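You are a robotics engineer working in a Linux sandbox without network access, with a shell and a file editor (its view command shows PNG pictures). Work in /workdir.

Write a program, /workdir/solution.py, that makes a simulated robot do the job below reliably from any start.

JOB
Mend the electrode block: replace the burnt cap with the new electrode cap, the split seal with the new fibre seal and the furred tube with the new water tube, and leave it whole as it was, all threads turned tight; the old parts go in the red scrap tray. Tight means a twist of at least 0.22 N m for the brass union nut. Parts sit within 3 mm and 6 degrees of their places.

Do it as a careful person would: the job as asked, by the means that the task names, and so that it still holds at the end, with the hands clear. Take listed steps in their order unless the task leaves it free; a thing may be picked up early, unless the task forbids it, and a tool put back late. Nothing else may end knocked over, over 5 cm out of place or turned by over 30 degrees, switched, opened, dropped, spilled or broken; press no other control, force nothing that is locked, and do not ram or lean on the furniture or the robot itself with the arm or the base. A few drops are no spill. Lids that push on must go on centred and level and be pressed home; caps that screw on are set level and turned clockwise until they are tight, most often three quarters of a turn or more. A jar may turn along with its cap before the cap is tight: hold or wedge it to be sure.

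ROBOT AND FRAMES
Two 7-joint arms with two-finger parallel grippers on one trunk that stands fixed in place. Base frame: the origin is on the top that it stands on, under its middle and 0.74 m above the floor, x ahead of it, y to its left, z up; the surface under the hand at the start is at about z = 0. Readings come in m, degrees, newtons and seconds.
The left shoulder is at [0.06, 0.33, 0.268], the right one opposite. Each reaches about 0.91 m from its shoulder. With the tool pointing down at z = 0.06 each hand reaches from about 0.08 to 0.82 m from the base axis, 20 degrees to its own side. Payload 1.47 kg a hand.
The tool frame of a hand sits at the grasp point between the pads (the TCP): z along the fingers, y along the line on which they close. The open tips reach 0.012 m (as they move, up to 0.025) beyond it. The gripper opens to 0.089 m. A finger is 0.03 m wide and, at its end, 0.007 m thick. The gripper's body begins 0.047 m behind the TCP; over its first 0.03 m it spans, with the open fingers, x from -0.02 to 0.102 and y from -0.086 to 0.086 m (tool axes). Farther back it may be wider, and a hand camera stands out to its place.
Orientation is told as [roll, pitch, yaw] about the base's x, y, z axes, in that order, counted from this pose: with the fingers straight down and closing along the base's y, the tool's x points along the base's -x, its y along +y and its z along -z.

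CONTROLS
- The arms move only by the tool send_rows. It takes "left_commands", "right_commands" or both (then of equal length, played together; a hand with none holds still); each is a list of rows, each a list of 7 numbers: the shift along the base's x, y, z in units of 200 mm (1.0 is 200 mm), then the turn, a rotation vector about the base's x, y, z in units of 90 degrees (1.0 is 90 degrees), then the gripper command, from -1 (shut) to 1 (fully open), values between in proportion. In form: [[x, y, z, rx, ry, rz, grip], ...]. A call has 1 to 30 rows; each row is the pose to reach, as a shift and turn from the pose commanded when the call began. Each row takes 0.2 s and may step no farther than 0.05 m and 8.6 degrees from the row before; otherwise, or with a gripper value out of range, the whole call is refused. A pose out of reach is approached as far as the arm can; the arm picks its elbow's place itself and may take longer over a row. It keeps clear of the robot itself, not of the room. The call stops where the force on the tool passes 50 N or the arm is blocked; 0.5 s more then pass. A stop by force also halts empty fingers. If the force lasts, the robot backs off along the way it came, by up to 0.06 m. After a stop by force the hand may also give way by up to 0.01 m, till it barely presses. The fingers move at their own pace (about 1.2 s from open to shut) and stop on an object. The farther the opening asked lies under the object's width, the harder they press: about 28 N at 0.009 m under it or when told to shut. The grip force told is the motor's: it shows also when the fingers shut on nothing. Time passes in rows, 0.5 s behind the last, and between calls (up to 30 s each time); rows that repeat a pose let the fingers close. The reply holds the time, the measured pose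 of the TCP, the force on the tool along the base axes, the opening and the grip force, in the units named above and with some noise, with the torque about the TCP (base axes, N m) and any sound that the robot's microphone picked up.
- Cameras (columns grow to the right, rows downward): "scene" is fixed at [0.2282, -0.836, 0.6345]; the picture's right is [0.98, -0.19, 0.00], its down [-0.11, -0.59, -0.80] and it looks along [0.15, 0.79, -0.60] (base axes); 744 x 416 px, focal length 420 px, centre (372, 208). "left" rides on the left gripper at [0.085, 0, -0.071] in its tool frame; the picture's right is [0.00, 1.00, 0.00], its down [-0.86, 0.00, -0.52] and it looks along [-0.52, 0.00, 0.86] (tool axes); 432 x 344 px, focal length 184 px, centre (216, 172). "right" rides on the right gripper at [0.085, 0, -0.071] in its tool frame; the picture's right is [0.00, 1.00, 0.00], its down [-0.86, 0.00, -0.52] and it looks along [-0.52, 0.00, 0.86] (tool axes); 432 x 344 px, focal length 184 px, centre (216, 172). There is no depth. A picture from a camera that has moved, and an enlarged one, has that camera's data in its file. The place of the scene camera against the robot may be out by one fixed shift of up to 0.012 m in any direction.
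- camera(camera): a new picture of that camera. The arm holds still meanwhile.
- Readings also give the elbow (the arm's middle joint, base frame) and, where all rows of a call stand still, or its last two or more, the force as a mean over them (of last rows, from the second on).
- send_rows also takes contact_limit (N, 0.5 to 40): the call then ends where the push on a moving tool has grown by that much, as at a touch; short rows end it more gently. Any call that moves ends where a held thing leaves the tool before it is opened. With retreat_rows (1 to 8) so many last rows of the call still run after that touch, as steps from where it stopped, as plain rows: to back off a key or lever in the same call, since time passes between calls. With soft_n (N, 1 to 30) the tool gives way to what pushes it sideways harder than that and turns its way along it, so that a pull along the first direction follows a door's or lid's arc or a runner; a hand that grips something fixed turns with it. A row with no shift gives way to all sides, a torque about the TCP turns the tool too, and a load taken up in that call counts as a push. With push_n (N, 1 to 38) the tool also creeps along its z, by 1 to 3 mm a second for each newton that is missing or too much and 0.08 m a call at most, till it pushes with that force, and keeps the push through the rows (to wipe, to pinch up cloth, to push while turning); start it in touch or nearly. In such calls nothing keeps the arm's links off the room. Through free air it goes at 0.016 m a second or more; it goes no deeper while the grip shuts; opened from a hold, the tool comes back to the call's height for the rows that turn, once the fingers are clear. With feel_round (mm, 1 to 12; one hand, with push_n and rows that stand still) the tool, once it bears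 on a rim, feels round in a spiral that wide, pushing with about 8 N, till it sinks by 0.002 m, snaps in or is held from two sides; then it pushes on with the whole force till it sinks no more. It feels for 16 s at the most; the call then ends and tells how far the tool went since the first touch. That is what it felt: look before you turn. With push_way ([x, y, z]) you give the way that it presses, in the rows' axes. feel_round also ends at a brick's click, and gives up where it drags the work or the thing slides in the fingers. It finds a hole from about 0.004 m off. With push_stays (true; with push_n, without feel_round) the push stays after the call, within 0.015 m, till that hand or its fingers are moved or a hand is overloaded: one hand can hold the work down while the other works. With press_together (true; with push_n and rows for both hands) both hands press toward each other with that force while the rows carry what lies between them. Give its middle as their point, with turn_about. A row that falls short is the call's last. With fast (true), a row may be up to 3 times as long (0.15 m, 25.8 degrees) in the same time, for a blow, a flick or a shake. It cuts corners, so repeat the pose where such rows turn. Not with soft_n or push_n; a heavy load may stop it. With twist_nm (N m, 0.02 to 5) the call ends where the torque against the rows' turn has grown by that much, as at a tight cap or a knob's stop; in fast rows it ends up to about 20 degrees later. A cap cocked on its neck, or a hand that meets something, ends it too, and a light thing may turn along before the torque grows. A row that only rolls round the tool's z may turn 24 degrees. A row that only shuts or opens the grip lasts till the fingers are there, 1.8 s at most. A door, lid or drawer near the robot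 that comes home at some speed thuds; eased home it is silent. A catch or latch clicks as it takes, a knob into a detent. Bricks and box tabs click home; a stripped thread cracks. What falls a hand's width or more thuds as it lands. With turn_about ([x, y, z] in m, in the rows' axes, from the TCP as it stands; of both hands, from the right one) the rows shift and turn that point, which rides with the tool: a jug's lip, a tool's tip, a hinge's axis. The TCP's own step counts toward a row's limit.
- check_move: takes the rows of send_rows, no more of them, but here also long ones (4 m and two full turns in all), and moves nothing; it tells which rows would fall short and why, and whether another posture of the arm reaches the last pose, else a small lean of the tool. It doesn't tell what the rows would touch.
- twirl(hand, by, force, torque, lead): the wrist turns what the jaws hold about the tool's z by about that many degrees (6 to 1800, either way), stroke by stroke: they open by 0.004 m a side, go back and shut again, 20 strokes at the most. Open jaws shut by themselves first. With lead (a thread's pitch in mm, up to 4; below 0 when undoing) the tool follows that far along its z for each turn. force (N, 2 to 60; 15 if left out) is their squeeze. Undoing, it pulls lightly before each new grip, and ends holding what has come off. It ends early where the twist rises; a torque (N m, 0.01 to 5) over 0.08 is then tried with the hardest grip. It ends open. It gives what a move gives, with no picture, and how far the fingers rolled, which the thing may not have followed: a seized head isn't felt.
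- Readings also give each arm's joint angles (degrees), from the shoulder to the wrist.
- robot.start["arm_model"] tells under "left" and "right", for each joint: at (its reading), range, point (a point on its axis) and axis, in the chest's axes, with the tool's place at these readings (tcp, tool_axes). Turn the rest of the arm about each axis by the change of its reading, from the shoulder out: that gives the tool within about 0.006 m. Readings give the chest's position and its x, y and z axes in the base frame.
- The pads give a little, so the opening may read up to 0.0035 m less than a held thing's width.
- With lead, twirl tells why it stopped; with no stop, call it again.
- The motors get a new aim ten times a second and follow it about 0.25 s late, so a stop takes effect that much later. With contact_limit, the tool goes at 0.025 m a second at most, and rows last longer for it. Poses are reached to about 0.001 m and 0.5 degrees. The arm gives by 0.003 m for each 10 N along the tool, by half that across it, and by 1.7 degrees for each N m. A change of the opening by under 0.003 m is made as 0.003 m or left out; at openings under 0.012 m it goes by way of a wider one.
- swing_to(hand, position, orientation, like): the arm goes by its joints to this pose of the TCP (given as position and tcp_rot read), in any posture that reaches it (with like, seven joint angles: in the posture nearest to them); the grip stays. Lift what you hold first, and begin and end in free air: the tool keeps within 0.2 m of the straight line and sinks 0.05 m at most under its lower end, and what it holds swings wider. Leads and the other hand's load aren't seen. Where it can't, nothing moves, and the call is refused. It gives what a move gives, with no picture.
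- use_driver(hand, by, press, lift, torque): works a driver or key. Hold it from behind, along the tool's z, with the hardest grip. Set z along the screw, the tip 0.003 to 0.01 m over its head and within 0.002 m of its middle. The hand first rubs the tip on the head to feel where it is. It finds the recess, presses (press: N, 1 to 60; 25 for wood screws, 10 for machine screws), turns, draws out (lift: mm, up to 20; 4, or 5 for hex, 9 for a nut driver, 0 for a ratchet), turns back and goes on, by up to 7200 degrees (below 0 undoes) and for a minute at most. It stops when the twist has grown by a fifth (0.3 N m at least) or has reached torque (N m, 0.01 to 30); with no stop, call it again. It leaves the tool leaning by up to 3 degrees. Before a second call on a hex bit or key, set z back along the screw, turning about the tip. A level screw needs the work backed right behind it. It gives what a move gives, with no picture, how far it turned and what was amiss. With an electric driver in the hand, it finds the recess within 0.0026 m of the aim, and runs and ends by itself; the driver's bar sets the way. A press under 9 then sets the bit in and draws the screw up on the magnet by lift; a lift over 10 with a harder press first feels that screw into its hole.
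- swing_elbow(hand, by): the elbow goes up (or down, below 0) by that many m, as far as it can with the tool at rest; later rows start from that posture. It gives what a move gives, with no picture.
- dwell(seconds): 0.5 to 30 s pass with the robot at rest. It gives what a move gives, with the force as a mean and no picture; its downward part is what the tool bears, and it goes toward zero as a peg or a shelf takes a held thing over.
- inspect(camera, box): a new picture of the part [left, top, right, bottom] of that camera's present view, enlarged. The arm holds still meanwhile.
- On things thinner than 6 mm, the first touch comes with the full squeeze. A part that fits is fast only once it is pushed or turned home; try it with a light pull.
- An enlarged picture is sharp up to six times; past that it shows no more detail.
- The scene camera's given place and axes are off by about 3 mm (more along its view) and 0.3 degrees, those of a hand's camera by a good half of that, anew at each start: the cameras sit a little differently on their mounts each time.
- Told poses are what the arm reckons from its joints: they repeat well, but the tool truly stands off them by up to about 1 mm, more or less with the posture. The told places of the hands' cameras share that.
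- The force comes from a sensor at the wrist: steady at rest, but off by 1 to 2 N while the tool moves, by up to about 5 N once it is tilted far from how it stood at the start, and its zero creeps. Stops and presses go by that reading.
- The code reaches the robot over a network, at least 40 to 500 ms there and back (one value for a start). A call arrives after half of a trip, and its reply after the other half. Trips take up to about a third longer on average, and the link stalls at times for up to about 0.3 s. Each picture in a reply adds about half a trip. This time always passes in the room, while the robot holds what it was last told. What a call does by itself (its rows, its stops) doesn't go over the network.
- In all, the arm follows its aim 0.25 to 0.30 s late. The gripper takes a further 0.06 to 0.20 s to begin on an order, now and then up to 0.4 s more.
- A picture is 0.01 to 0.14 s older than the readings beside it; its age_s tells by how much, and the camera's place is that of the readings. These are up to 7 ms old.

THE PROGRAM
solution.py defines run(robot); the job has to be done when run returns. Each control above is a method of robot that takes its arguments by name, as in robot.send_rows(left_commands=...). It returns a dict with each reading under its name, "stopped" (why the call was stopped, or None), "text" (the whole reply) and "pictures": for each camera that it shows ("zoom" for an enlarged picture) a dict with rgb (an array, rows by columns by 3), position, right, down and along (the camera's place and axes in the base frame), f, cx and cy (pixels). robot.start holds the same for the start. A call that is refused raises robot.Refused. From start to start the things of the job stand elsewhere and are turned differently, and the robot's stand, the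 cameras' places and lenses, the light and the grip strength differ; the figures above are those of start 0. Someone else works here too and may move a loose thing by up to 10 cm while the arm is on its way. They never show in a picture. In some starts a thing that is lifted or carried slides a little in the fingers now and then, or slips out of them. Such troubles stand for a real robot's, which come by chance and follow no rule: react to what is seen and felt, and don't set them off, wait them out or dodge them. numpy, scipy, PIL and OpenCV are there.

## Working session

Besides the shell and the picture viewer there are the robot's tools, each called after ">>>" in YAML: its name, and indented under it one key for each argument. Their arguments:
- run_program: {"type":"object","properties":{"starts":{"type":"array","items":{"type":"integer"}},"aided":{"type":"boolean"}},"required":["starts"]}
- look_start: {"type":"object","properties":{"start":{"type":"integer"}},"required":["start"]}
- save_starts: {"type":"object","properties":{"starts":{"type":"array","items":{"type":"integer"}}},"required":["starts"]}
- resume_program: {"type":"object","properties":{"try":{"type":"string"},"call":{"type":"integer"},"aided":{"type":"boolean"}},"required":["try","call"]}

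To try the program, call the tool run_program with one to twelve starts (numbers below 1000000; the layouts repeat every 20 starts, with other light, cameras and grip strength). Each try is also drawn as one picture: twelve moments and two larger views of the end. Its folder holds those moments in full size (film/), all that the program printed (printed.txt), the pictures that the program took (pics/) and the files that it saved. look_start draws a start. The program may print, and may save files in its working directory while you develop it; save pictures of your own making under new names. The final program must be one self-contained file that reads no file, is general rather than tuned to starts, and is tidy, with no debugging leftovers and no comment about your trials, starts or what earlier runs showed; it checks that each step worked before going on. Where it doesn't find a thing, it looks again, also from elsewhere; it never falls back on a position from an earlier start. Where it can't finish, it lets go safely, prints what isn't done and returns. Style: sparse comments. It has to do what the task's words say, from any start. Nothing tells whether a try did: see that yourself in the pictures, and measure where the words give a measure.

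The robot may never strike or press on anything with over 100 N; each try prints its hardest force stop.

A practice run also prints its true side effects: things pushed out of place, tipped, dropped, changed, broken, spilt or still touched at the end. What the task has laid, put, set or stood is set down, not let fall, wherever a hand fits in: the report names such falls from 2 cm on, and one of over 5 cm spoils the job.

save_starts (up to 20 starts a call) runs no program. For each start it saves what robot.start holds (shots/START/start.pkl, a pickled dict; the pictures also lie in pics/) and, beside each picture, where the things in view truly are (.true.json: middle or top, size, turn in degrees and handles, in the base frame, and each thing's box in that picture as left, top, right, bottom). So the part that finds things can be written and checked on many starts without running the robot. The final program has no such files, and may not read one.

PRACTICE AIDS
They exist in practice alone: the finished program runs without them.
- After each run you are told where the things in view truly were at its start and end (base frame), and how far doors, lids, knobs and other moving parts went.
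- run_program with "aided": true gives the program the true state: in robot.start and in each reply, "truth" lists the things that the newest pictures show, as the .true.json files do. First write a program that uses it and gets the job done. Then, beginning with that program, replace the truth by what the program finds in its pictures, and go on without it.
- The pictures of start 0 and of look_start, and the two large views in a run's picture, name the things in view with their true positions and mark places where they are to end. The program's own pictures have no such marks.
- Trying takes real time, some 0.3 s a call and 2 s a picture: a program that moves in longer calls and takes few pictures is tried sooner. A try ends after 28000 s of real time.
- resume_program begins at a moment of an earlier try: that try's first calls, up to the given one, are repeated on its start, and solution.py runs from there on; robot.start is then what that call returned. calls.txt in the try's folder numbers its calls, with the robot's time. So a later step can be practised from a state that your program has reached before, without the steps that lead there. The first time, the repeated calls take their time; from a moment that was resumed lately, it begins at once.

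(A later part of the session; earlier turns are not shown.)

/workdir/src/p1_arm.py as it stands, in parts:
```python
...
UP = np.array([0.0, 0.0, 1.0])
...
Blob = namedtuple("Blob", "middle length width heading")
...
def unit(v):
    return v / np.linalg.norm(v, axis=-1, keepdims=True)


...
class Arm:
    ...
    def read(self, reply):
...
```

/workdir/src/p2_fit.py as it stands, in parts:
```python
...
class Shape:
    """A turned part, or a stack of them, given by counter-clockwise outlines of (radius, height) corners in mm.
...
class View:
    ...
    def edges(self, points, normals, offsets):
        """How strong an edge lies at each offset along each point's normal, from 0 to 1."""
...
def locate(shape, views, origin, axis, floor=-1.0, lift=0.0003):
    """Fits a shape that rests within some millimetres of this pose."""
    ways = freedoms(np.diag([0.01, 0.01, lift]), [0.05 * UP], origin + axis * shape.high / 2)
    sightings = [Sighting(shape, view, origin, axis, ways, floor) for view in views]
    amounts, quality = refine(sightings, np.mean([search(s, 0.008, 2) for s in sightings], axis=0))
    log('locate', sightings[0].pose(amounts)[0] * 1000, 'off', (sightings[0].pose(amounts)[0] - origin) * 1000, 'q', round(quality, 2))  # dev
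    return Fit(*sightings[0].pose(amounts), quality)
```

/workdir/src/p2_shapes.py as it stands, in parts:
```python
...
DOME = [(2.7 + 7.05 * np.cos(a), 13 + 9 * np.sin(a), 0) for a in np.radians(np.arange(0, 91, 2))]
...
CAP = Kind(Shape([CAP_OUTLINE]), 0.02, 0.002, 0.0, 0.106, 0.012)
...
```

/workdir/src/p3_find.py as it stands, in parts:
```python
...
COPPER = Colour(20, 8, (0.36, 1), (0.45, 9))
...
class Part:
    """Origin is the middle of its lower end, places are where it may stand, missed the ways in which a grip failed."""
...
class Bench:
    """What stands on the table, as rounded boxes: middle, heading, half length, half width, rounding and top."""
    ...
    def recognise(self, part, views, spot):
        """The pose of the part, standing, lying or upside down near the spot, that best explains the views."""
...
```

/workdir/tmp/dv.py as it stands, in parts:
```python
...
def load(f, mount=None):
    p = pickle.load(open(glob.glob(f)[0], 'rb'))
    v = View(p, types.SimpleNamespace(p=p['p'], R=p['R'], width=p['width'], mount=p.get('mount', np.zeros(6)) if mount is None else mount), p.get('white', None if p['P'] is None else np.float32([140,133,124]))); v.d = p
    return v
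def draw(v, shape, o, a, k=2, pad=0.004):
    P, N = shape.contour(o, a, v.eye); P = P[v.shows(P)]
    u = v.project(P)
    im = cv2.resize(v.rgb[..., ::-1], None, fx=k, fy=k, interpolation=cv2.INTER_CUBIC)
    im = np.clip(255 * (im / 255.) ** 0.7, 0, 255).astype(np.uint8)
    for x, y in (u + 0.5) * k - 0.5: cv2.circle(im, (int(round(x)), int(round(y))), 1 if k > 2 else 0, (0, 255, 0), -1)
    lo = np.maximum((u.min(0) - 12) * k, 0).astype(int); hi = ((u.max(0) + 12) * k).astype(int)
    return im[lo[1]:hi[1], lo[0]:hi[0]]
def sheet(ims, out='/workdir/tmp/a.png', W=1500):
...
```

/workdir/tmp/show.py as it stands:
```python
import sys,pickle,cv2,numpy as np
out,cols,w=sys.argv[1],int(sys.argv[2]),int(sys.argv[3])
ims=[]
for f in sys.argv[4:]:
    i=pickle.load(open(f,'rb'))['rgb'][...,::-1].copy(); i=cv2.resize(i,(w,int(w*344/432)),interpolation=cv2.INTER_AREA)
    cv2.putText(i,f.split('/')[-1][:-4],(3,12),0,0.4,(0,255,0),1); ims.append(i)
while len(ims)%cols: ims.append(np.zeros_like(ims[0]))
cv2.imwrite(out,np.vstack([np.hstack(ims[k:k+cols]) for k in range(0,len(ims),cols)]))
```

>>> run_program:
  starts: [2,3,4,5,7,9]
  aided: true

```text
start 2: the program ran to its end; ended at 1191 s after 681 calls; force stops 0; side effects: block nut1 on the floor; picture: runs/044_start2/film.png
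truly, at the start (base frame, m): electrode shank middle [0.4, 0.105, 0.081], turned -90.0 degrees; fibre seal middle [0.3, 0.35, 0.028], turned -86.0 degrees; electrode shank middle [0.4, 0.035, 0.081], turned -90.0 degrees; water tube middle [0.426, 0.299, 0.032], turned -86.0 degrees; electrode shank middle [0.4, -0.035, 0.081], turned -90.0 degrees; electrode shank middle [0.4, -0.105, 0.081], turned -90.0 degrees; brass union nut middle [0.4, 0.105, 0.065], turned -90.0 degrees; electrode cap middle [0.197, 0.367, 0.011], turned 102.0 degrees; brass union nut middle [0.4, 0.035, 0.065], turned -90.0 degrees; electrode cap middle [0.4, 0.035, 0.117], turned -90.0 degrees; brass union nut middle [0.4, -0.035, 0.065], turned -90.0 degrees; electrode cap middle [0.4, -0.035, 0.117], turned -90.0 degrees; brass union nut middle [0.4, -0.105, 0.065], turned -90.0 degrees; electrode cap middle [0.4, -0.105, 0.117], turned -90.0 degrees; burnt cap middle [0.4, 0.105, 0.117], turned -90.0 degrees; scrap tray top [0.307, -0.291, 0.004], turned -110.0 degrees
truly, at the end (base frame, m): electrode shank middle [0.4, 0.105, 0.081], turned -90.0 degrees; electrode shank middle [0.4, 0.035, 0.082], turned -85.0 degrees; water tube middle [0.426, 0.299, 0.032], turned -86.0 degrees; electrode shank middle [0.4, -0.035, 0.081], turned -90.0 degrees; electrode shank middle [0.4, -0.105, 0.081], turned -90.0 degrees; brass union nut middle [0.4, 0.105, 0.065], turned -90.0 degrees; electrode cap middle [0.4, 0.105, 0.117], turned 132.0 degrees; electrode cap middle [0.4, 0.035, 0.117], turned -85.0 degrees; brass union nut middle [0.4, -0.035, 0.065], turned -90.0 degrees; electrode cap middle [0.4, -0.035, 0.117], turned -90.0 degrees; brass union nut middle [0.4, -0.105, 0.065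], turned -90.0 degrees; electrode cap middle [0.4, -0.105, 0.117], turned -90.0 degrees; burnt cap middle [0.333, -0.264, 0.014], turned 112.0 degrees; split seal middle [0.314, -0.32, 0.006], turned -169.0 degrees; scrap tray top [0.307, -0.291, 0.004], turned -110.0 degrees
[60s c32 p10] SLIP burnt cap [ 383.16 -241.14  186.37] 0.0 22.9
Trying again: own drop of the burnt cap.
[78s c42 p15] NOTE take burnt cap [ 346. -236.   14.] [-0.14 -0.98 -0.12] [-102.    0.    0.]
[143s c83 p26] SLIP new cap [399.47 128.72 152.69] 0.0 22.7
Trying again: own drop of the new cap.
[305s c166 p46] SLIP shank [472.4  172.16 151.73] 0.0 21.9
Trying again: own drop of the shank.
[336s c182 p53] NOTE take shank [496.  96.  11.] [ 0.85 -0.52 -0.08] [-48.   0.   0.]
[370s c200 p56] NOTE take shank [282. 142.  13.] [-0.43 -0.9  -0.1 ] [-115.   45.    0.]
[443s c241 p60] SLIP split seal [410.76  -9.63 158.86] 0.0 22.4
Trying again: own drop of the split seal.
[545s c308 p79] SLIP seal [313.41 342.07 152.98] 0.0 15.9
Trying again: own drop of the seal.
[607s c352 p87] SLIP nut [399.84  36.14 152.17] 0.0 22.8
Trying again: own drop of the nut.
Trying again: the nut was not found.
Trying again: the nut was not found.
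Trying again: the nut was not found.
Trying again: the nut was not found.
Stopped: the nut was not found.
Not done: the furred tube is not replaced.
Not done: socket 2 is not closed and tight.

start 3: the program ran to its end; ended at 787 s after 427 calls; force stops 0; side effects: none; picture: runs/044_start3/film.png
truly, at the start (base frame, m): electrode shank middle [0.4, 0.105, 0.081], turned -90.0 degrees; fibre seal middle [0.244, 0.36, 0.028], turned -66.0 degrees; electrode shank middle [0.4, 0.035, 0.081], turned -90.0 degrees; water tube middle [0.38, 0.355, 0.032], turned -66.0 degrees; electrode shank middle [0.4, -0.035, 0.081], turned -90.0 degrees; electrode shank middle [0.4, -0.105, 0.081], turned -90.0 degrees; brass union nut middle [0.4, 0.105, 0.065], turned -90.0 degrees; electrode cap middle [0.308, -0.044, 0.011], turned 98.0 degrees; brass union nut middle [0.4, 0.035, 0.065], turned -90.0 degrees; electrode cap middle [0.4, 0.035, 0.117], turned -90.0 degrees; brass union nut middle [0.4, -0.035, 0.065], turned -90.0 degrees; electrode cap middle [0.4, -0.035, 0.117], turned -90.0 degrees; brass union nut middle [0.4, -0.105, 0.065], turned -90.0 degrees; electrode cap middle [0.4, -0.105, 0.117], turned -90.0 degrees; burnt cap middle [0.4, 0.105, 0.117], turned -90.0 degrees; scrap tray top [0.28, -0.272, 0.004], turned -104.0 degrees
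truly, at the end (base frame, m): electrode shank middle [0.4, 0.105, 0.081], turned -90.0 degrees; fibre seal middle [0.244, 0.36, 0.028], turned -66.0 degrees; electrode shank middle [0.4, 0.034, 0.081], turned -90.0 degrees; water tube middle [0.38, 0.355, 0.032], turned -66.0 degrees; electrode shank middle [0.4, -0.035, 0.081], turned -90.0 degrees; electrode shank middle [0.4, -0.105, 0.081], turned -90.0 degrees; brass union nut middle [0.4, 0.105, 0.065], turned -90.0 degrees; electrode cap middle [0.4, 0.105, 0.118], turned 129.0 degrees; brass union nut middle [0.396, 0.034, 0.117], turned 6.0 degrees; electrode cap middle [0.4, 0.034, 0.117], turned -90.0 degrees; brass union nut middle [0.4, -0.035, 0.065], turned -90.0 degrees; electrode cap middle [0.4, -0.035, 0.117], turned -90.0 degrees; brass union nut middle [0.4, -0.105, 0.065], turned -90.0 degrees; electrode cap middle [0.4, -0.105, 0.117], turned -90.0 degrees; burnt cap middle [0.302, -0.242, 0.015], turned -134.0 degrees; scrap tray top [0.28, -0.272, 0.004], turned -104.0 degrees
[111s c64 p21] SLIP new cap [307.85 -44.93  19.59] 0.0 22.0
Trying again: the new cap slipped.
[198s c111 p29] SLIP nut [385.48  33.11 151.4 ] 0.0 22.8
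Trying again: own drop of the nut.
Trying again: the nut was not found.
Trying again: the nut was not found.
Trying again: the nut was not found.
Trying again: the nut was not found.
Stopped: the nut was not found.
Not done: the split seal is not replaced.
Not done: the furred tube is not replaced.
Not done: socket 2 is not closed and tight.

start 4: the program ran to its end; ended at 1135 s after 528 calls; force stops 0; side effects: none; picture: runs/044_start4/film.png
truly, at the start (base frame, m): electrode shank middle [0.35, 0.055, 0.081], turned -90.0 degrees; fibre seal middle [0.275, 0.318, 0.028], turned -83.0 degrees; electrode shank middle [0.35, -0.015, 0.081], turned -90.0 degrees; water tube middle [0.404, 0.273, 0.032], turned -83.0 degrees; electrode shank middle [0.35, -0.085, 0.081], turned -90.0 degrees; electrode shank middle [0.35, -0.155, 0.081], turned -90.0 degrees; brass union nut middle [0.35, 0.055, 0.065], turned -90.0 degrees; electrode cap middle [0.235, -0.054, 0.011], turned -165.0 degrees; brass union nut middle [0.35, -0.015, 0.065], turned -90.0 degrees; electrode cap middle [0.35, -0.015, 0.117], turned -90.0 degrees; brass union nut middle [0.35, -0.085, 0.065], turned -90.0 degrees; electrode cap middle [0.35, -0.085, 0.117], turned -90.0 degrees; brass union nut middle [0.35, -0.155, 0.065], turned -90.0 degrees; electrode cap middle [0.35, -0.155, 0.117], turned -90.0 degrees; burnt cap middle [0.35, 0.055, 0.117], turned -90.0 degrees; scrap tray top [0.225, -0.273, 0.004], turned -68.0 degrees
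truly, at the end (base frame, m): electrode shank middle [0.35, 0.055, 0.081], turned -90.0 degrees; electrode shank middle [0.35, -0.015, 0.081], turned -98.0 degrees; water tube middle [0.404, 0.273, 0.032], turned -83.0 degrees; fibre seal middle [0.349, -0.086, 0.064], turned -90.0 degrees; electrode shank middle [0.471, 0.221, 0.04], turned -86.0 degrees; electrode shank middle [0.35, -0.155, 0.081], turned -90.0 degrees; brass union nut middle [0.35, 0.055, 0.065], turned -90.0 degrees; electrode cap middle [0.35, 0.055, 0.117], turned 64.0 degrees; brass union nut middle [0.35, -0.015, 0.065], turned 175.0 degrees; electrode cap middle [0.35, -0.015, 0.117], turned -98.0 degrees; brass union nut middle [0.222, -0.084, 0.011], turned 106.0 degrees; electrode cap middle [0.471, 0.221, 0.075], turned -86.0 degrees; brass union nut middle [0.35, -0.155, 0.065], turned -90.0 degrees; electrode cap middle [0.35, -0.155, 0.117], turned -90.0 degrees; burnt cap middle [0.253, -0.3, 0.014], turned 54.0 degrees; split seal middle [0.227, -0.234, 0.006], turned -97.0 degrees
[68s c32 p10] SLIP burnt cap [357.62 -34.98 162.1 ] 0.0 22.6
Trying again: own drop of the burnt cap.
[137s c63 p23] NOTE take burnt cap [584. -72.  10.] [-0.83  0.52 -0.2 ] [-34.   0.   0.]
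Trying again: the new cap was not between the fingers.
[327s c152 p43] SLIP nut [249.4  -16.86 152.3 ] 0.0 15.9
Trying again: own drop of the nut.
[346s c161 p47] NOTE take nut [255. -26.  10.] [ 0.  0. -1.] [-1.  0.  0.]
[360s c167 p47] SLIP nut [254.81 -26.23 124.24] 0.0 20.6
Trying again: the nut slipped.
[378s c176 p51] NOTE take nut [251. -39.   9.] [ 0.  0. -1.] [-3.  0.  0.]
[416s c192 p54] NOTE take nut [150.  35.  11.] [ 0.  0. -1.] [ 0. 45.  0.]
[466s c210 p57] NOTE take nut [267. 481.  18.] [ 0.35 -0.94 -0.  ] [-70.  45.  -0.]
[566s c261 p62] SLIP split seal [349.49 -14.5  154.04] 0.0 22.1
Trying again: own drop of the split seal.
[683s c323 p76] SLIP nut [300.5  535.49 151.31] 0.0 20.3
Trying again: the nut slipped.
[724s c342 p84] NOTE take nut [344. 562.  10.] [ 0.  0. -1.] [120.  45.   0.]
[763s c359 p87] NOTE take nut [275. 530.  18.] [-0.85  0.53 -0.01] [148.  45.   0.]
[1005s c468 p97] SLIP furred tube [ 290.63 -237.78  155.74] 0.0 22.8
Trying again: own drop of the furred tube.
[1023s c479 p102] NOTE take furred tube [ 306. -233.   12.] [0.32 0.91 0.28] [67.  0.  0.]
[1041s c487 p103] NOTE short [ 250.1 -270.    75.1] [ 248.93 -269.93   53.68] [  49.9 -115.4  -85.1  181.1  -81.5  102.9   -2.3]
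Trying again: the right arm did not get to [ 0.25 -0.27  0.05].
[1059s c495 p104] NOTE short [ 249.5 -269.4   73.3] [ 248.92 -269.58   53.67] [  50.  -115.5  -85.8  181.2  -82.2  103.2   -1.6]
Trying again: the right arm did not get to [ 0.25 -0.27  0.05].
[1076s c503 p105] NOTE short [ 250.2 -270.5   71.1] [ 249.06 -270.09   53.68] [  49.4 -115.2  -86.7  181.2  -83.1  103.    -2.4]
Trying again: the right arm did not get to [ 0.25 -0.27  0.05].
[1093s c511 p106] NOTE short [ 250.2 -269.7   70.4] [ 249.15 -269.94   53.67] [  49.  -115.2  -87.5  181.2  -83.3  102.9   -2.8]
Trying again: the right arm did not get to [ 0.25 -0.27  0.05].
[1110s c519 p107] NOTE short [ 250.1 -270.1   71.1] [ 249.15 -270.06   53.67] [  49.  -115.4  -87.1  181.2  -83.1  103.    -2.7]
Stopped: the right arm did not get to [ 0.25 -0.27  0.05].
Not done: the furred tube is not replaced.
Not done: socket 3 is not closed and tight.

start 5: the program ran to its end; ended at 1181 s after 606 calls; force stops 0; side effects: none; picture: runs/044_start5/film.png
truly, at the start (base frame, m): electrode shank middle [0.4, 0.105, 0.081], turned -90.0 degrees; fibre seal middle [0.221, 0.365, 0.028], turned -85.0 degrees; electrode shank middle [0.4, 0.035, 0.081], turned -90.0 degrees; water tube middle [0.348, 0.316, 0.032], turned -85.0 degrees; electrode shank middle [0.4, -0.035, 0.081], turned -90.0 degrees; electrode shank middle [0.4, -0.105, 0.081], turned -90.0 degrees; brass union nut middle [0.4, 0.105, 0.065], turned -90.0 degrees; electrode cap middle [0.226, 0.052, 0.011], turned -164.0 degrees; brass union nut middle [0.4, 0.035, 0.065], turned -90.0 degrees; electrode cap middle [0.4, 0.035, 0.117], turned -90.0 degrees; brass union nut middle [0.4, -0.035, 0.065], turned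 -90.0 degrees; electrode cap middle [0.4, -0.035, 0.117], turned -90.0 degrees; brass union nut middle [0.4, -0.105, 0.065], turned -90.0 degrees; electrode cap middle [0.4, -0.105, 0.117], turned -90.0 degrees; burnt cap middle [0.4, 0.105, 0.117], turned -90.0 degrees; scrap tray top [0.288, -0.273, 0.004], turned -108.0 degrees
truly, at the end (base frame, m): electrode shank middle [0.4, 0.105, 0.081], turned -90.0 degrees; electrode shank middle [0.4, 0.035, 0.081], turned -98.0 degrees; water tube middle [0.4, -0.035, 0.056], turned -167.0 degrees; fibre seal middle [0.4, -0.035, 0.064], turned -91.0 degrees; electrode shank middle [0.4, -0.035, 0.081], turned -115.0 degrees; electrode shank middle [0.4, -0.105, 0.081], turned -90.0 degrees; brass union nut middle [0.4, 0.105, 0.065], turned -90.0 degrees; electrode cap middle [0.4, 0.105, 0.117], turned -148.0 degrees; brass union nut middle [0.4, 0.035, 0.065], turned 133.0 degrees; electrode cap middle [0.4, 0.035, 0.117], turned -98.0 degrees; brass union nut middle [0.4, -0.035, 0.065], turned 172.0 degrees; electrode cap middle [0.4, -0.035, 0.117], turned -115.0 degrees; brass union nut middle [0.4, -0.105, 0.065], turned -90.0 degrees; electrode cap middle [0.4, -0.105, 0.117], turned -90.0 degrees; burnt cap middle [0.315, -0.245, 0.015], turned -144.0 degrees; split seal middle [0.298, -0.296, 0.006], turned -96.0 degrees
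[131s c67 p21] SLIP new cap [226.02  50.75 106.99] 0.0 22.7
Trying again: own drop of the new cap.
[332s c163 p38] SLIP seal [328.25 314.74 153.61] 0.0 20.0
Trying again: own drop of the seal.
[372s c185 p43] NOTE slid seal [10.61  0.28 -0.96] [ 0.47 -0.16] 0.58
[609s c309 p56] SLIP nut [294.37 -37.31 151.9 ] 0.0 21.1
Trying again: own drop of the nut.
[661s c336 p61] SLIP shank [413.18 260.91  94.53] 0.0 21.4
Trying again: own drop of the shank.
[711s c368 p66] SLIP furred tube [401.83 -34.35 110.96] 0.0 22.9
Trying again: own drop of the furred tube.
[954s c497 p117] NOTE take tube [450. -87.   5.] [ 0.01  1.   -0.01] [73.  0.  0.]
Trying again: the fingers met something at the tube.
[977s c509 p120] NOTE slid tube [ 5.03  0.06 -1.45] [-3.68 -0.  ] 0.62
The block is mended.

start 7: the program ran to its end; ended at 575 s after 259 calls; force stops 0; side effects: none; picture: runs/044_start7/film.png
truly, at the start (base frame, m): electrode shank middle [0.4, 0.005, 0.081], turned -90.0 degrees; fibre seal middle [0.233, 0.302, 0.028], turned -107.0 degrees; electrode shank middle [0.4, -0.065, 0.081], turned -90.0 degrees; water tube middle [0.332, 0.209, 0.032], turned -107.0 degrees; electrode shank middle [0.4, -0.135, 0.081], turned -90.0 degrees; electrode shank middle [0.4, -0.205, 0.081], turned -90.0 degrees; brass union nut middle [0.4, 0.005, 0.065], turned -90.0 degrees; electrode cap middle [0.502, -0.174, 0.011], turned -145.0 degrees; brass union nut middle [0.4, -0.065, 0.065], turned -90.0 degrees; electrode cap middle [0.4, -0.065, 0.117], turned -90.0 degrees; brass union nut middle [0.4, -0.135, 0.065], turned -90.0 degrees; electrode cap middle [0.4, -0.135, 0.117], turned -90.0 degrees; brass union nut middle [0.4, -0.205, 0.065],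 turned -90.0 degrees; electrode cap middle [0.4, -0.205, 0.117], turned -90.0 degrees; burnt cap middle [0.4, 0.005, 0.117], turned -90.0 degrees; scrap tray top [0.23, -0.37, 0.004], turned -89.0 degrees
truly, at the end (base frame, m): electrode shank middle [0.4, 0.005, 0.081], turned -90.0 degrees; fibre seal middle [0.233, 0.302, 0.028], turned -107.0 degrees; electrode shank middle [0.4, -0.065, 0.081], turned -90.0 degrees; water tube middle [0.332, 0.209, 0.032], turned -107.0 degrees; electrode shank middle [0.4, -0.135, 0.081], turned -90.0 degrees; electrode shank middle [0.4, -0.205, 0.081], turned -90.0 degrees; brass union nut middle [0.4, 0.005, 0.065], turned -90.0 degrees; electrode cap middle [0.281, 0.0, 0.011], turned -10.0 degrees; brass union nut middle [0.4, -0.065, 0.065], turned -90.0 degrees; electrode cap middle [0.4, -0.065, 0.117], turned -90.0 degrees; brass union nut middle [0.4, -0.135, 0.065], turned -90.0 degrees; electrode cap middle [0.4, -0.135, 0.117], turned -90.0 degrees; brass union nut middle [0.4, -0.205, 0.065], turned -90.0 degrees; electrode cap middle [0.4, -0.205, 0.117], turned -90.0 degrees; burnt cap middle [0.247, -0.404, 0.015], turned 78.0 degrees; scrap tray top [0.23, -0.37, 0.004], turned -89.0 degrees
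[127s c76 p24] SLIP new cap [418.8  -22.26 150.94] 0.0 22.2
Trying again: own drop of the new cap.
[180s c107 p34] NOTE slid new cap [ 5.19 -0.83  2.07] [-7.51  0.16] 0.55
Trying again: the new cap did not go in.
[281s c147 p38] NOTE slid new cap [-0.55 -0.09 -2.96] [-5.05  0.24] 0.42
[306s c157 p39] NOTE slid new cap [-5.61  0.14 -1.61] [-4.46  0.31] 0.4
Trying again: the new cap did not go in.
Trying again: the new cap did not go in.
Trying again: the new cap did not go in.
Stopped: the new cap did not go in.
[566s c254 p48] NOTE lowered new cap True [ 0.37 -0.21  4.52]
Not done: the burnt cap is not replaced.
Not done: the split seal is not replaced.
Not done: the furred tube is not replaced.

start 9: the program ran to its end; ended at 1140 s after 635 calls; force stops 0; side effects: block burnt was dropped, not set down; block furred was dropped, not set down; picture: runs/044_start9/film.png
truly, at the start (base frame, m): electrode shank middle [0.4, 0.105, 0.081], turned -90.0 degrees; fibre seal middle [0.322, 0.337, 0.028], turned -71.0 degrees; electrode shank middle [0.4, 0.035, 0.081], turned -90.0 degrees; water tube middle [0.457, 0.319, 0.032], turned -71.0 degrees; electrode shank middle [0.4, -0.035, 0.081], turned -90.0 degrees; electrode shank middle [0.4, -0.105, 0.081], turned -90.0 degrees; brass union nut middle [0.4, 0.105, 0.065], turned -90.0 degrees; electrode cap middle [0.547, -0.096, 0.011], turned 77.0 degrees; brass union nut middle [0.4, 0.035, 0.065], turned -90.0 degrees; electrode cap middle [0.4, 0.035, 0.117], turned -90.0 degrees; brass union nut middle [0.4, -0.035, 0.065], turned -90.0 degrees; electrode cap middle [0.4, -0.035, 0.117], turned -90.0 degrees; brass union nut middle [0.4, -0.105, 0.065], turned -90.0 degrees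; electrode cap middle [0.4, -0.105, 0.117], turned -90.0 degrees; burnt cap middle [0.4, 0.105, 0.117], turned -90.0 degrees; scrap tray top [0.343, -0.324, 0.004], turned -92.0 degrees
truly, at the end (base frame, m): electrode shank middle [0.4, 0.105, 0.081], turned -90.0 degrees; electrode shank middle [0.401, 0.035, 0.081], turned -89.0 degrees; electrode shank middle [0.4, -0.035, 0.081], turned -97.0 degrees; electrode shank middle [0.4, -0.105, 0.081], turned -90.0 degrees; brass union nut middle [0.4, 0.105, 0.065], turned -90.0 degrees; electrode cap middle [0.4, 0.105, 0.117], turned 96.0 degrees; brass union nut middle [0.4, 0.035, 0.065], turned 132.0 degrees; electrode cap middle [0.401, 0.035, 0.117], turned -89.0 degrees; brass union nut middle [0.4, -0.035, 0.065], turned 128.0 degrees; electrode cap middle [0.4, -0.035, 0.117], turned -97.0 degrees; brass union nut middle [0.4, -0.105, 0.065], turned -90.0 degrees; electrode cap middle [0.4, -0.105, 0.117], turned -90.0 degrees; burnt cap middle [0.322, -0.259, 0.014], turned 102.0 degrees; split seal middle [0.361, -0.29, 0.006], turned -98.0 degrees; furred tube middle [0.359, -0.361, 0.008], turned -141.0 degrees; scrap tray top [0.343, -0.324, 0.004], turned -92.0 degrees
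[70s c34 p10] SLIP burnt cap [ 394.61 -316.95  192.55] 0.0 22.9
Trying again: own drop of the burnt cap.
[101s c52 p19] NOTE take burnt cap [ 321. -260.   13.] [ 0.98  0.16 -0.14] [-170.    0.    0.]
Trying again: the burnt cap was not between the fingers.
[124s c67 p23] NOTE take burnt cap [ 322. -260.   14.] [ 0.99  0.16 -0.06] [-175.    0.    0.]
Trying again: the burnt cap was not between the fingers.
[145s c80 p27] NOTE take burnt cap [ 322. -260.   13.] [ 0.98  0.16 -0.14] [-155.    0.    0.]
Trying again: the burnt cap was not between the fingers.
[165s c92 p31] NOTE take burnt cap [ 322. -260.   14.] [ 0.97  0.16 -0.15] [175.   0.   0.]
Trying again: the burnt cap was not between the fingers.
[188s c106 p35] NOTE take burnt cap [ 322. -260.   13.] [ 0.98  0.15 -0.14] [-155.    0.    0.]
[342s c187 p51] SLIP shank [531.9  281.95  94.67] 0.0 21.3
Trying again: own drop of the shank.
[459s c260 p65] SLIP shank [446.65  88.08 152.25] 0.0 21.8
Trying again: own drop of the shank.
[660s c367 p76] SLIP nut [281.76 -36.54  73.9 ] 0.0 22.9
Trying again: own drop of the nut.
[738s c411 p84] SLIP furred tube [ 395.04 -323.15  156.37] 0.0 22.8
Trying again: own drop of the furred tube.
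[776s c432 p93] NOTE take furred tube [ 311. -316.    7.] [ 0.99 -0.15  0.  ] [173.   0.   0.]
[819s c456 p96] SLIP tube [473.06 196.55 151.59] 0.0 22.9
Trying again: own drop of the tube.
[837s c465 p100] NOTE take tube [464. 223.  16.] [0.95 0.32 0.  ] [20.  0.  0.]
Trying again: the tube was not between the fingers.
[860s c476 p103] NOTE take tube [491. 233.  16.] [ 0.95  0.32 -0.  ] [17.  0.  0.]
Trying again: the tube was not between the fingers.
[900s c496 p109] NOTE take tube [501. 236.  17.] [0.95 0.31 0.  ] [33.  0.  0.]
Trying again: the tube was not between the fingers.
[920s c506 p112] NOTE take tube [469. 255.  20.] [-0.11  0.99  0.12] [95.  0.  0.]
[937s c514 p112] NOTE lowered tube True [ 0.89 -0.47  3.12]
[951s c523 p115] NOTE take tube [252. 186.   1.] [0.72 0.69 0.04] [44. 45.  0.]
[1034s c570 p122] SLIP nut [282.49 -47.86 128.91] 0.0 21.6
Trying again: own drop of the nut.
The block is mended.
Not done: the burnt cap is not set down in the scrap tray.
```

```bash
cd /workdir
r=runs/044_start3; q=runs/044_start7; python tmp/show.py tmp/a.png 4 380 $r/030_* $r/031_* $r/032_* $r/033_* $q/032_* $q/033_* $q/034_* $q/035_* $q/036_* $q/038_* $q/039_* $q/040_*; grep -v hyp $q/log.txt | sed -n '/SLIP/,$p' | head -40 | cut -c1-210
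```

```text
[127s c76 p24] SLIP new cap [418.8  -22.26 150.94] 0.0 22.2
[133s c82 p27] recognise new cap [418.77 -22.23  56.  ] None
[160s c94 p32] recognise new cap [465.58 -23.01   8.35] (array([467.44, -24.42,   7.1 ]), array([-0.1 , -0.11,  0.99]), np.float64(0.8666903329500253))
[163s c96 p33] locate [466.65 -25.32   7.13] off [-0.79 -0.89  0.03] q 0.41
[163s c96 p33]    colour new cap 0.92
[170s c103 p33] grip new cap 0.0199 27.6 [-0.1  -0.11  0.99] [-141.07    0.      0.  ]
[180s c107 p34] regard new cap was [-1.23  0.   29.76] [-8.58  0.  ] seen [ 3.96 -0.83 31.83] [-7.51  0.16] q [0.48 0.46 0.34 0.32 0.55 0.29]
[180s c107 p34] NOTE slid new cap [ 5.19 -0.83  2.07] [-7.51  0.16] 0.55
[184s c112 p34] insert new cap None [-0.74  0.99 13.63]
[186s c113 p34] insert new cap {'force': 8, 'soft_n': 1} [-0.65  1.14 13.63]
[203s c114 p34] insert new cap {'force': 6, 'rows': 2, 'feel_round': 4} [-0.31  1.15 12.83]
[205s c117 p35] regard new cap was [ 3.96 -0.83 31.83] [-7.51  0.16] seen [ 3.68 -0.36 30.52] [-7.15  0.23] q [0.53 0.49 0.26 0.19 0.32 0.22]
[209s c122 p35] insert new cap None [-0.84  0.58 13.76]
[212s c123 p35] insert new cap {'force': 8, 'soft_n': 1} [-0.83  0.61 13.76]
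[228s c124 p35] insert new cap {'force': 6, 'rows': 2, 'feel_round': 4} [ 0.13  0.65 13.46]
[230s c127 p36] regard new cap was [ 3.68 -0.36 30.52] [-7.15  0.23] seen [ 3.46 -0.14 30.01] [-6.57  0.29] q [0.52 0.47 0.27 0.19 0.3  0.36]
[234s c132 p36] insert new cap None [-0.71  0.37 13.9 ]
[237s c133 p36] insert new cap {'force': 8, 'soft_n': 1} [-0.92 -0.19 13.9 ]
[254s c134 p36] insert new cap {'force': 6, 'rows': 2, 'feel_round': 4} [ 0.17  0.4  13.7 ]
[255s c137 p37] regard new cap was [ 3.46 -0.14 30.01] [-6.57  0.29] seen [ 3.17 -0.46 29.75] [-5.79  0.25] q [0.55 0.5  0.26 0.23 0.38 0.35]
[260s c142 p37] insert new cap None [ 0.89 -0.55 13.98]
[262s c143 p37] insert new cap {'force': 8, 'soft_n': 1} [ 1.95 -1.22 13.89]
[279s c144 p37] insert new cap {'force': 6, 'rows': 2, 'feel_round': 4} [-0.32 -1.8  13.68]
[281s c147 p38] regard new cap was [ 3.17 -0.46 29.75] [-5.79  0.25] seen [ 2.62 -0.55 26.78] [-5.05  0.24] q [0.42 0.39 0.22 0.18 0.38 0.33 0.19]
[281s c147 p38] NOTE slid new cap [-0.55 -0.09 -2.96] [-5.05  0.24] 0.42
[286s c152 p38] insert new cap None [ 0.74 -1.43  9.3 ]
[288s c153 p38] insert new cap {'force': 8, 'soft_n': 1} [ 1.17 -1.84  9.3 ]
[305s c154 p38] insert new cap {'force': 6, 'rows': 2, 'feel_round': 4} [-0.13 -2.59  9.3 ]
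[306s c157 p39] regard new cap was [ 2.62 -0.55 26.78] [-5.05  0.24] seen [-2.99 -0.41 25.18] [-4.46  0.31] q [0.37 0.34 0.23 0.19 0.4  0.18 0.21]
[306s c157 p39] NOTE slid new cap [-5.61  0.14 -1.61] [-4.46  0.31] 0.4
[309s c159 p39] insert new cap None [ 0.73 -0.06 11.57]
[311s c160 p39] insert new cap {'force': 8, 'soft_n': 1} [ 1.22 -0.6  11.5 ]
[328s c161 p39] insert new cap {'force': 6, 'rows': 2, 'feel_round': 4} [-0.1  -0.69 11.38]
[330s c164 p40] regard new cap was [-2.99 -0.41 25.18] [-4.46  0.31] seen [-1.17 -0.55 23.87] [-2.7   0.51] q [0.52 0.46 0.4  0.32 0.53 0.36]
[334s c169 p40] insert new cap None [-0.16  0.74 12.6 ]
[336s c170 p40] insert new cap {'force': 8, 'soft_n': 1} [ 0.34 -0.47 12.32]
[353s c171 p40] insert new cap {'force': 6, 'rows': 2, 'feel_round': 4} [-1.17 -1.24 12.42]
[355s c174 p41] regard new cap was [-1.17 -0.55 23.87] [-2.7   0.51] seen [-1.23 -0.18 23.41] [-1.53  0.55] q [0.58 0.53 0.36 0.24 0.49 0.39]
[359s c179 p41] insert new cap None [ 0.12  0.05 12.74]
[361s c180 p41] insert new cap {'force': 8, 'soft_n': 1} [ 0.21 -0.32 12.75]
```

View /workdir/tmp/a.png

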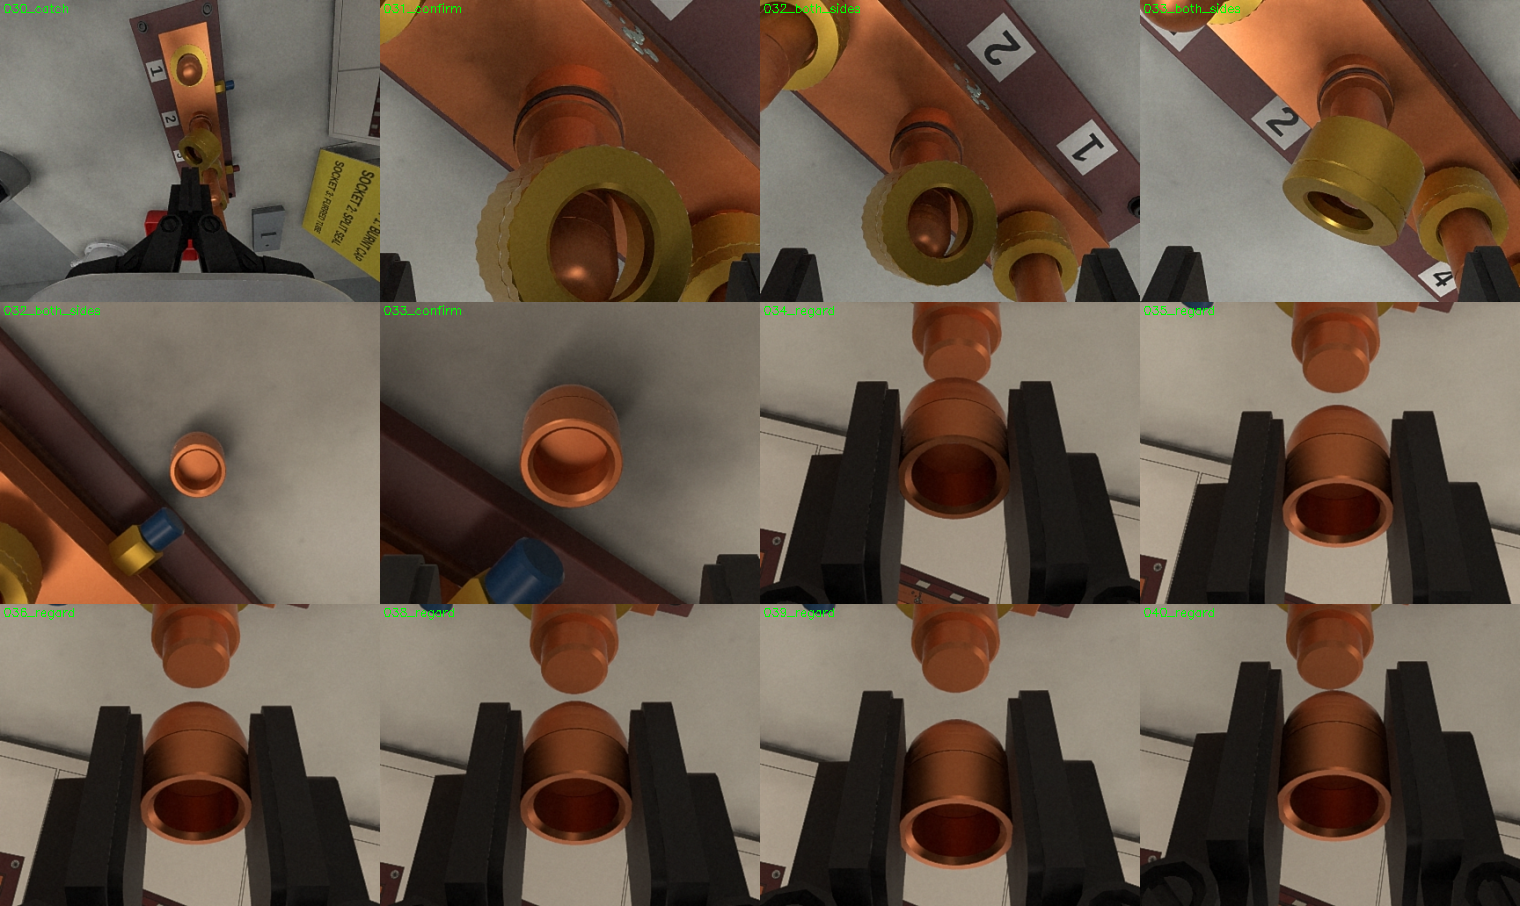

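```bash
cd /workdir && grep "c94 p32" runs/044_start7/log.txt | cut -c1-100; cat > tmp/t24.py <<'EOF'
import sys,time
exec(open('/workdir/tmp/dv.py').read())
def log(*a): print(*a)
def bench(r):
    s,h,sh,tray,_,_=pickle.load(open(f'/workdir/runs/{r}/bench.pkl','rb')); return Bench(s,h,sh,Blob(*tray))
if __name__=='__main__':
    r='044_start7'; b=bench(r); vs=[load(f'/workdir/runs/{r}/031_*'),load(f'/workdir/runs/{r}/032_*')]
    print(b.sockets, [ (t['name'],t['centre']) for t in vs[1].d['truth'] if 'cap' in t['name']])
    p=Part('cap',CAP,COPPER); fit=b.recognise(p,vs,np.array([.4656,-.023,.008]))
    ims=[draw(v,CAP.shape,fit.origin,fit.axis,3) for v in vs]
    f=locate(CAP.shape,vs,np.array([.467,-.024,.022]),-UP); print(f)
    ims+=[draw(v,CAP.shape,f.origin,f.axis,3) for v in vs]
    v=load(f'/workdir/runs/{r}/033_*'); f=locate(CAP.shape,[v],np.array([.467,-.024,.022]),-UP); ims.append(draw(v,CAP.shape,f.origin,f.axis,3))
    sheet(ims)
EOF
python tmp/t24.py
```

```text
[160s c94 p32]   hyp 0.49 1.25 0.0
[160s c94 p32]   hyp 0.52 1.21 0.0
[160s c94 p32]   hyp 0.44 1.14 0.0
[160s c94 p32]   hyp 0.38 1.1 0.0
[160s c94 p32]   hyp 0.26 1.08 0.0
[160s c94 p32]   hyp 0.3 1.09 0.0
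[160s c94 p32]   hyp 0.29 1.07 0.0
[160s c94 p32]   hyp 0.3 1.05 0.0
[160s c94 p32] recognise new cap [465.58 -23.01   8.35] (array([467.44, -24.42,   7.1 ]), array([-0.
[[ 0.4   0.    0.  ]
 [ 0.4  -0.07  0.  ]
 [ 0.4  -0.14  0.  ]
 [ 0.4  -0.21  0.  ]] [('electrode cap', [0.468, -0.025, 0.011]), ('electrode cap', [0.4, -0.065, 0.117]), ('electrode cap', [0.4, -0.135, 0.117]), ('electrode cap', [0.4, -0.205, 0.117]), ('burnt cap', [0.247, -0.404, 0.015])]
  hyp 0.47 1.25 0.0
  hyp 0.52 1.22 0.0
  hyp 0.28 1.09 0.0
  hyp 0.29 1.09 0.0
  hyp 0.31 1.07 0.0
  hyp 0.35 1.07 0.0
  hyp 0.3 1.05 0.0
  hyp 0.3 1.05 0.0
recognise cap [465.6 -23.    8. ] (array([467.36, -24.69,  21.36]), array([ 0.  , -0.02, -1.  ]), np.float64(0.8681408125923036))
locate [467.42 -24.64  21.72] off [ 0.42 -0.64 -0.28] q 0.48
Fit(origin=array([ 0.47, -0.02,  0.02]), axis=array([ 0.,  0., -1.]), quality=0.48148148148148145)
locate [467.22 -24.94  22.03] off [ 0.22 -0.94  0.03] q 0.59
```

View /workdir/tmp/a.png

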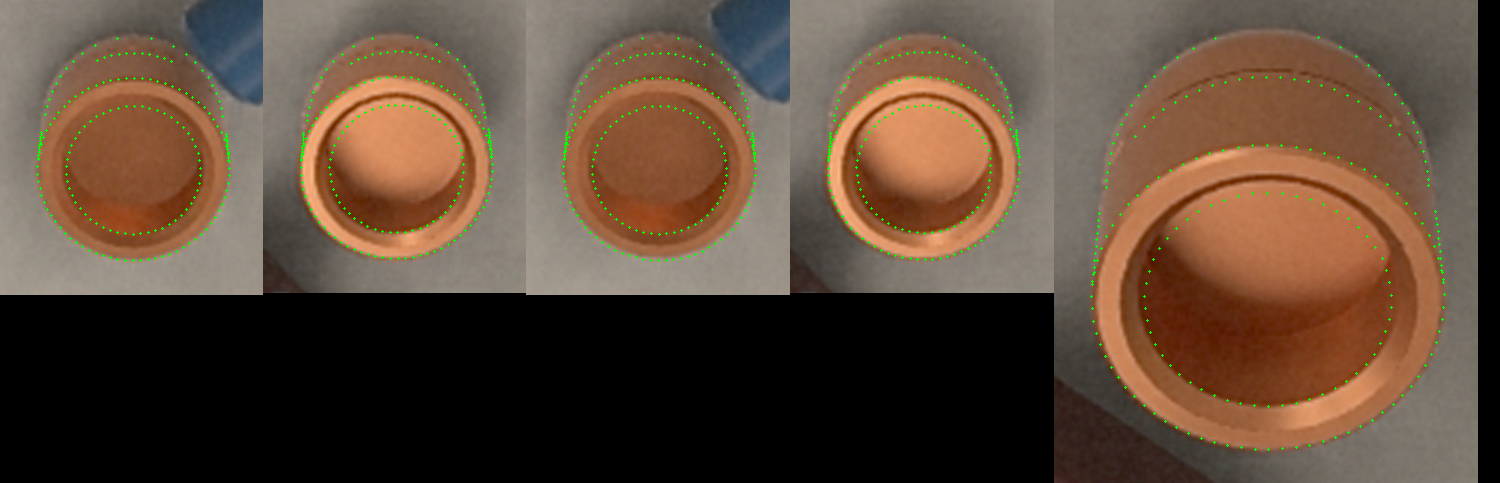

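```bash
cd /workdir && cat > tmp/t25.py <<'EOF'
exec(open('/workdir/tmp/dv.py').read())
def log(*a): pass
r='044_start7'; vs=[load(f'/workdir/runs/{r}/{k}_*') for k in ('031','032','033')]
CAP2=Shape([[(7.1,1.2),(8.4,0),(10,0),(10,8.8,0),(9.75,9,0),*DOME,(0,22),(0,9),(7.1,9,0)]])
fits=[locate(CAP2,[v],np.array([.4673,-.0248,.022]),-UP) for v in vs]; print([(f.origin*1000,f.quality) for f in fits])
def scan(rs,hs,half):
    out=[]
    for r in rs:
        for h in hs:
            tot=[]
            for v,f in zip(vs,fits):
                toeye=unit((v.eye-f.origin)*[1,1,0]); side=np.cross(UP,toeye)
                a=np.radians(np.linspace(*half,40)); out_=np.outer(np.cos(a),toeye)+np.outer(np.sin(a),side)
                P=f.origin+f.axis*h/1000+out_*r/1000; T=np.cross(UP,out_); N=unit(np.cross(T,v.eye-P))
                tot.append(v.edges(P,N,np.arange(-20,21)*0.00008)[:,20].mean())
            out.append((np.mean(tot),r,h))
    print([tuple(np.round(o,3).tolist()) for o in sorted(out)[::-1][:4]])
scan(np.arange(7.8,9.2,.1),[0],(0,360))
scan(np.arange(6.6,7.8,.1),np.arange(0.4,2.5,.2),(0,360))
scan([7.0,7.1,7.2],np.arange(7,13,.2),(120,240))
scan([10],np.arange(7,12,.2),(-50,50))
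scan(np.arange(9.4,10.4,.1),np.arange(0,1,.2),(0,360))
EOF
python tmp/t25.py
```

```text
[(array([467.28, -24.94,  21.94]), 0.640495867768595), (array([467.38, -24.42,  21.96]), 0.6844262295081968), (array([467.18, -25.01,  22.02]), 0.6929133858267716)]
[(0.157, 8.4, 0.0), (0.149, 8.3, 0.0), (0.149, 8.5, 0.0), (0.129, 8.6, 0.0)]
[(0.144, 7.4, 0.8), (0.142, 7.4, 0.6), (0.139, 7.3, 0.8), (0.138, 7.3, 0.6)]
[(0.071, 7.2, 8.4), (0.07, 7.2, 8.2), (0.069, 7.1, 8.2), (0.069, 7.1, 8.0)]
[(0.069, 10.0, 11.8), (0.065, 10.0, 11.6), (0.062, 10.0, 11.4), (0.058, 10.0, 11.2)]
[(0.222, 9.9, 0.0), (0.217, 9.9, 0.2), (0.217, 10.0, 0.0), (0.216, 10.0, 0.2)]
```

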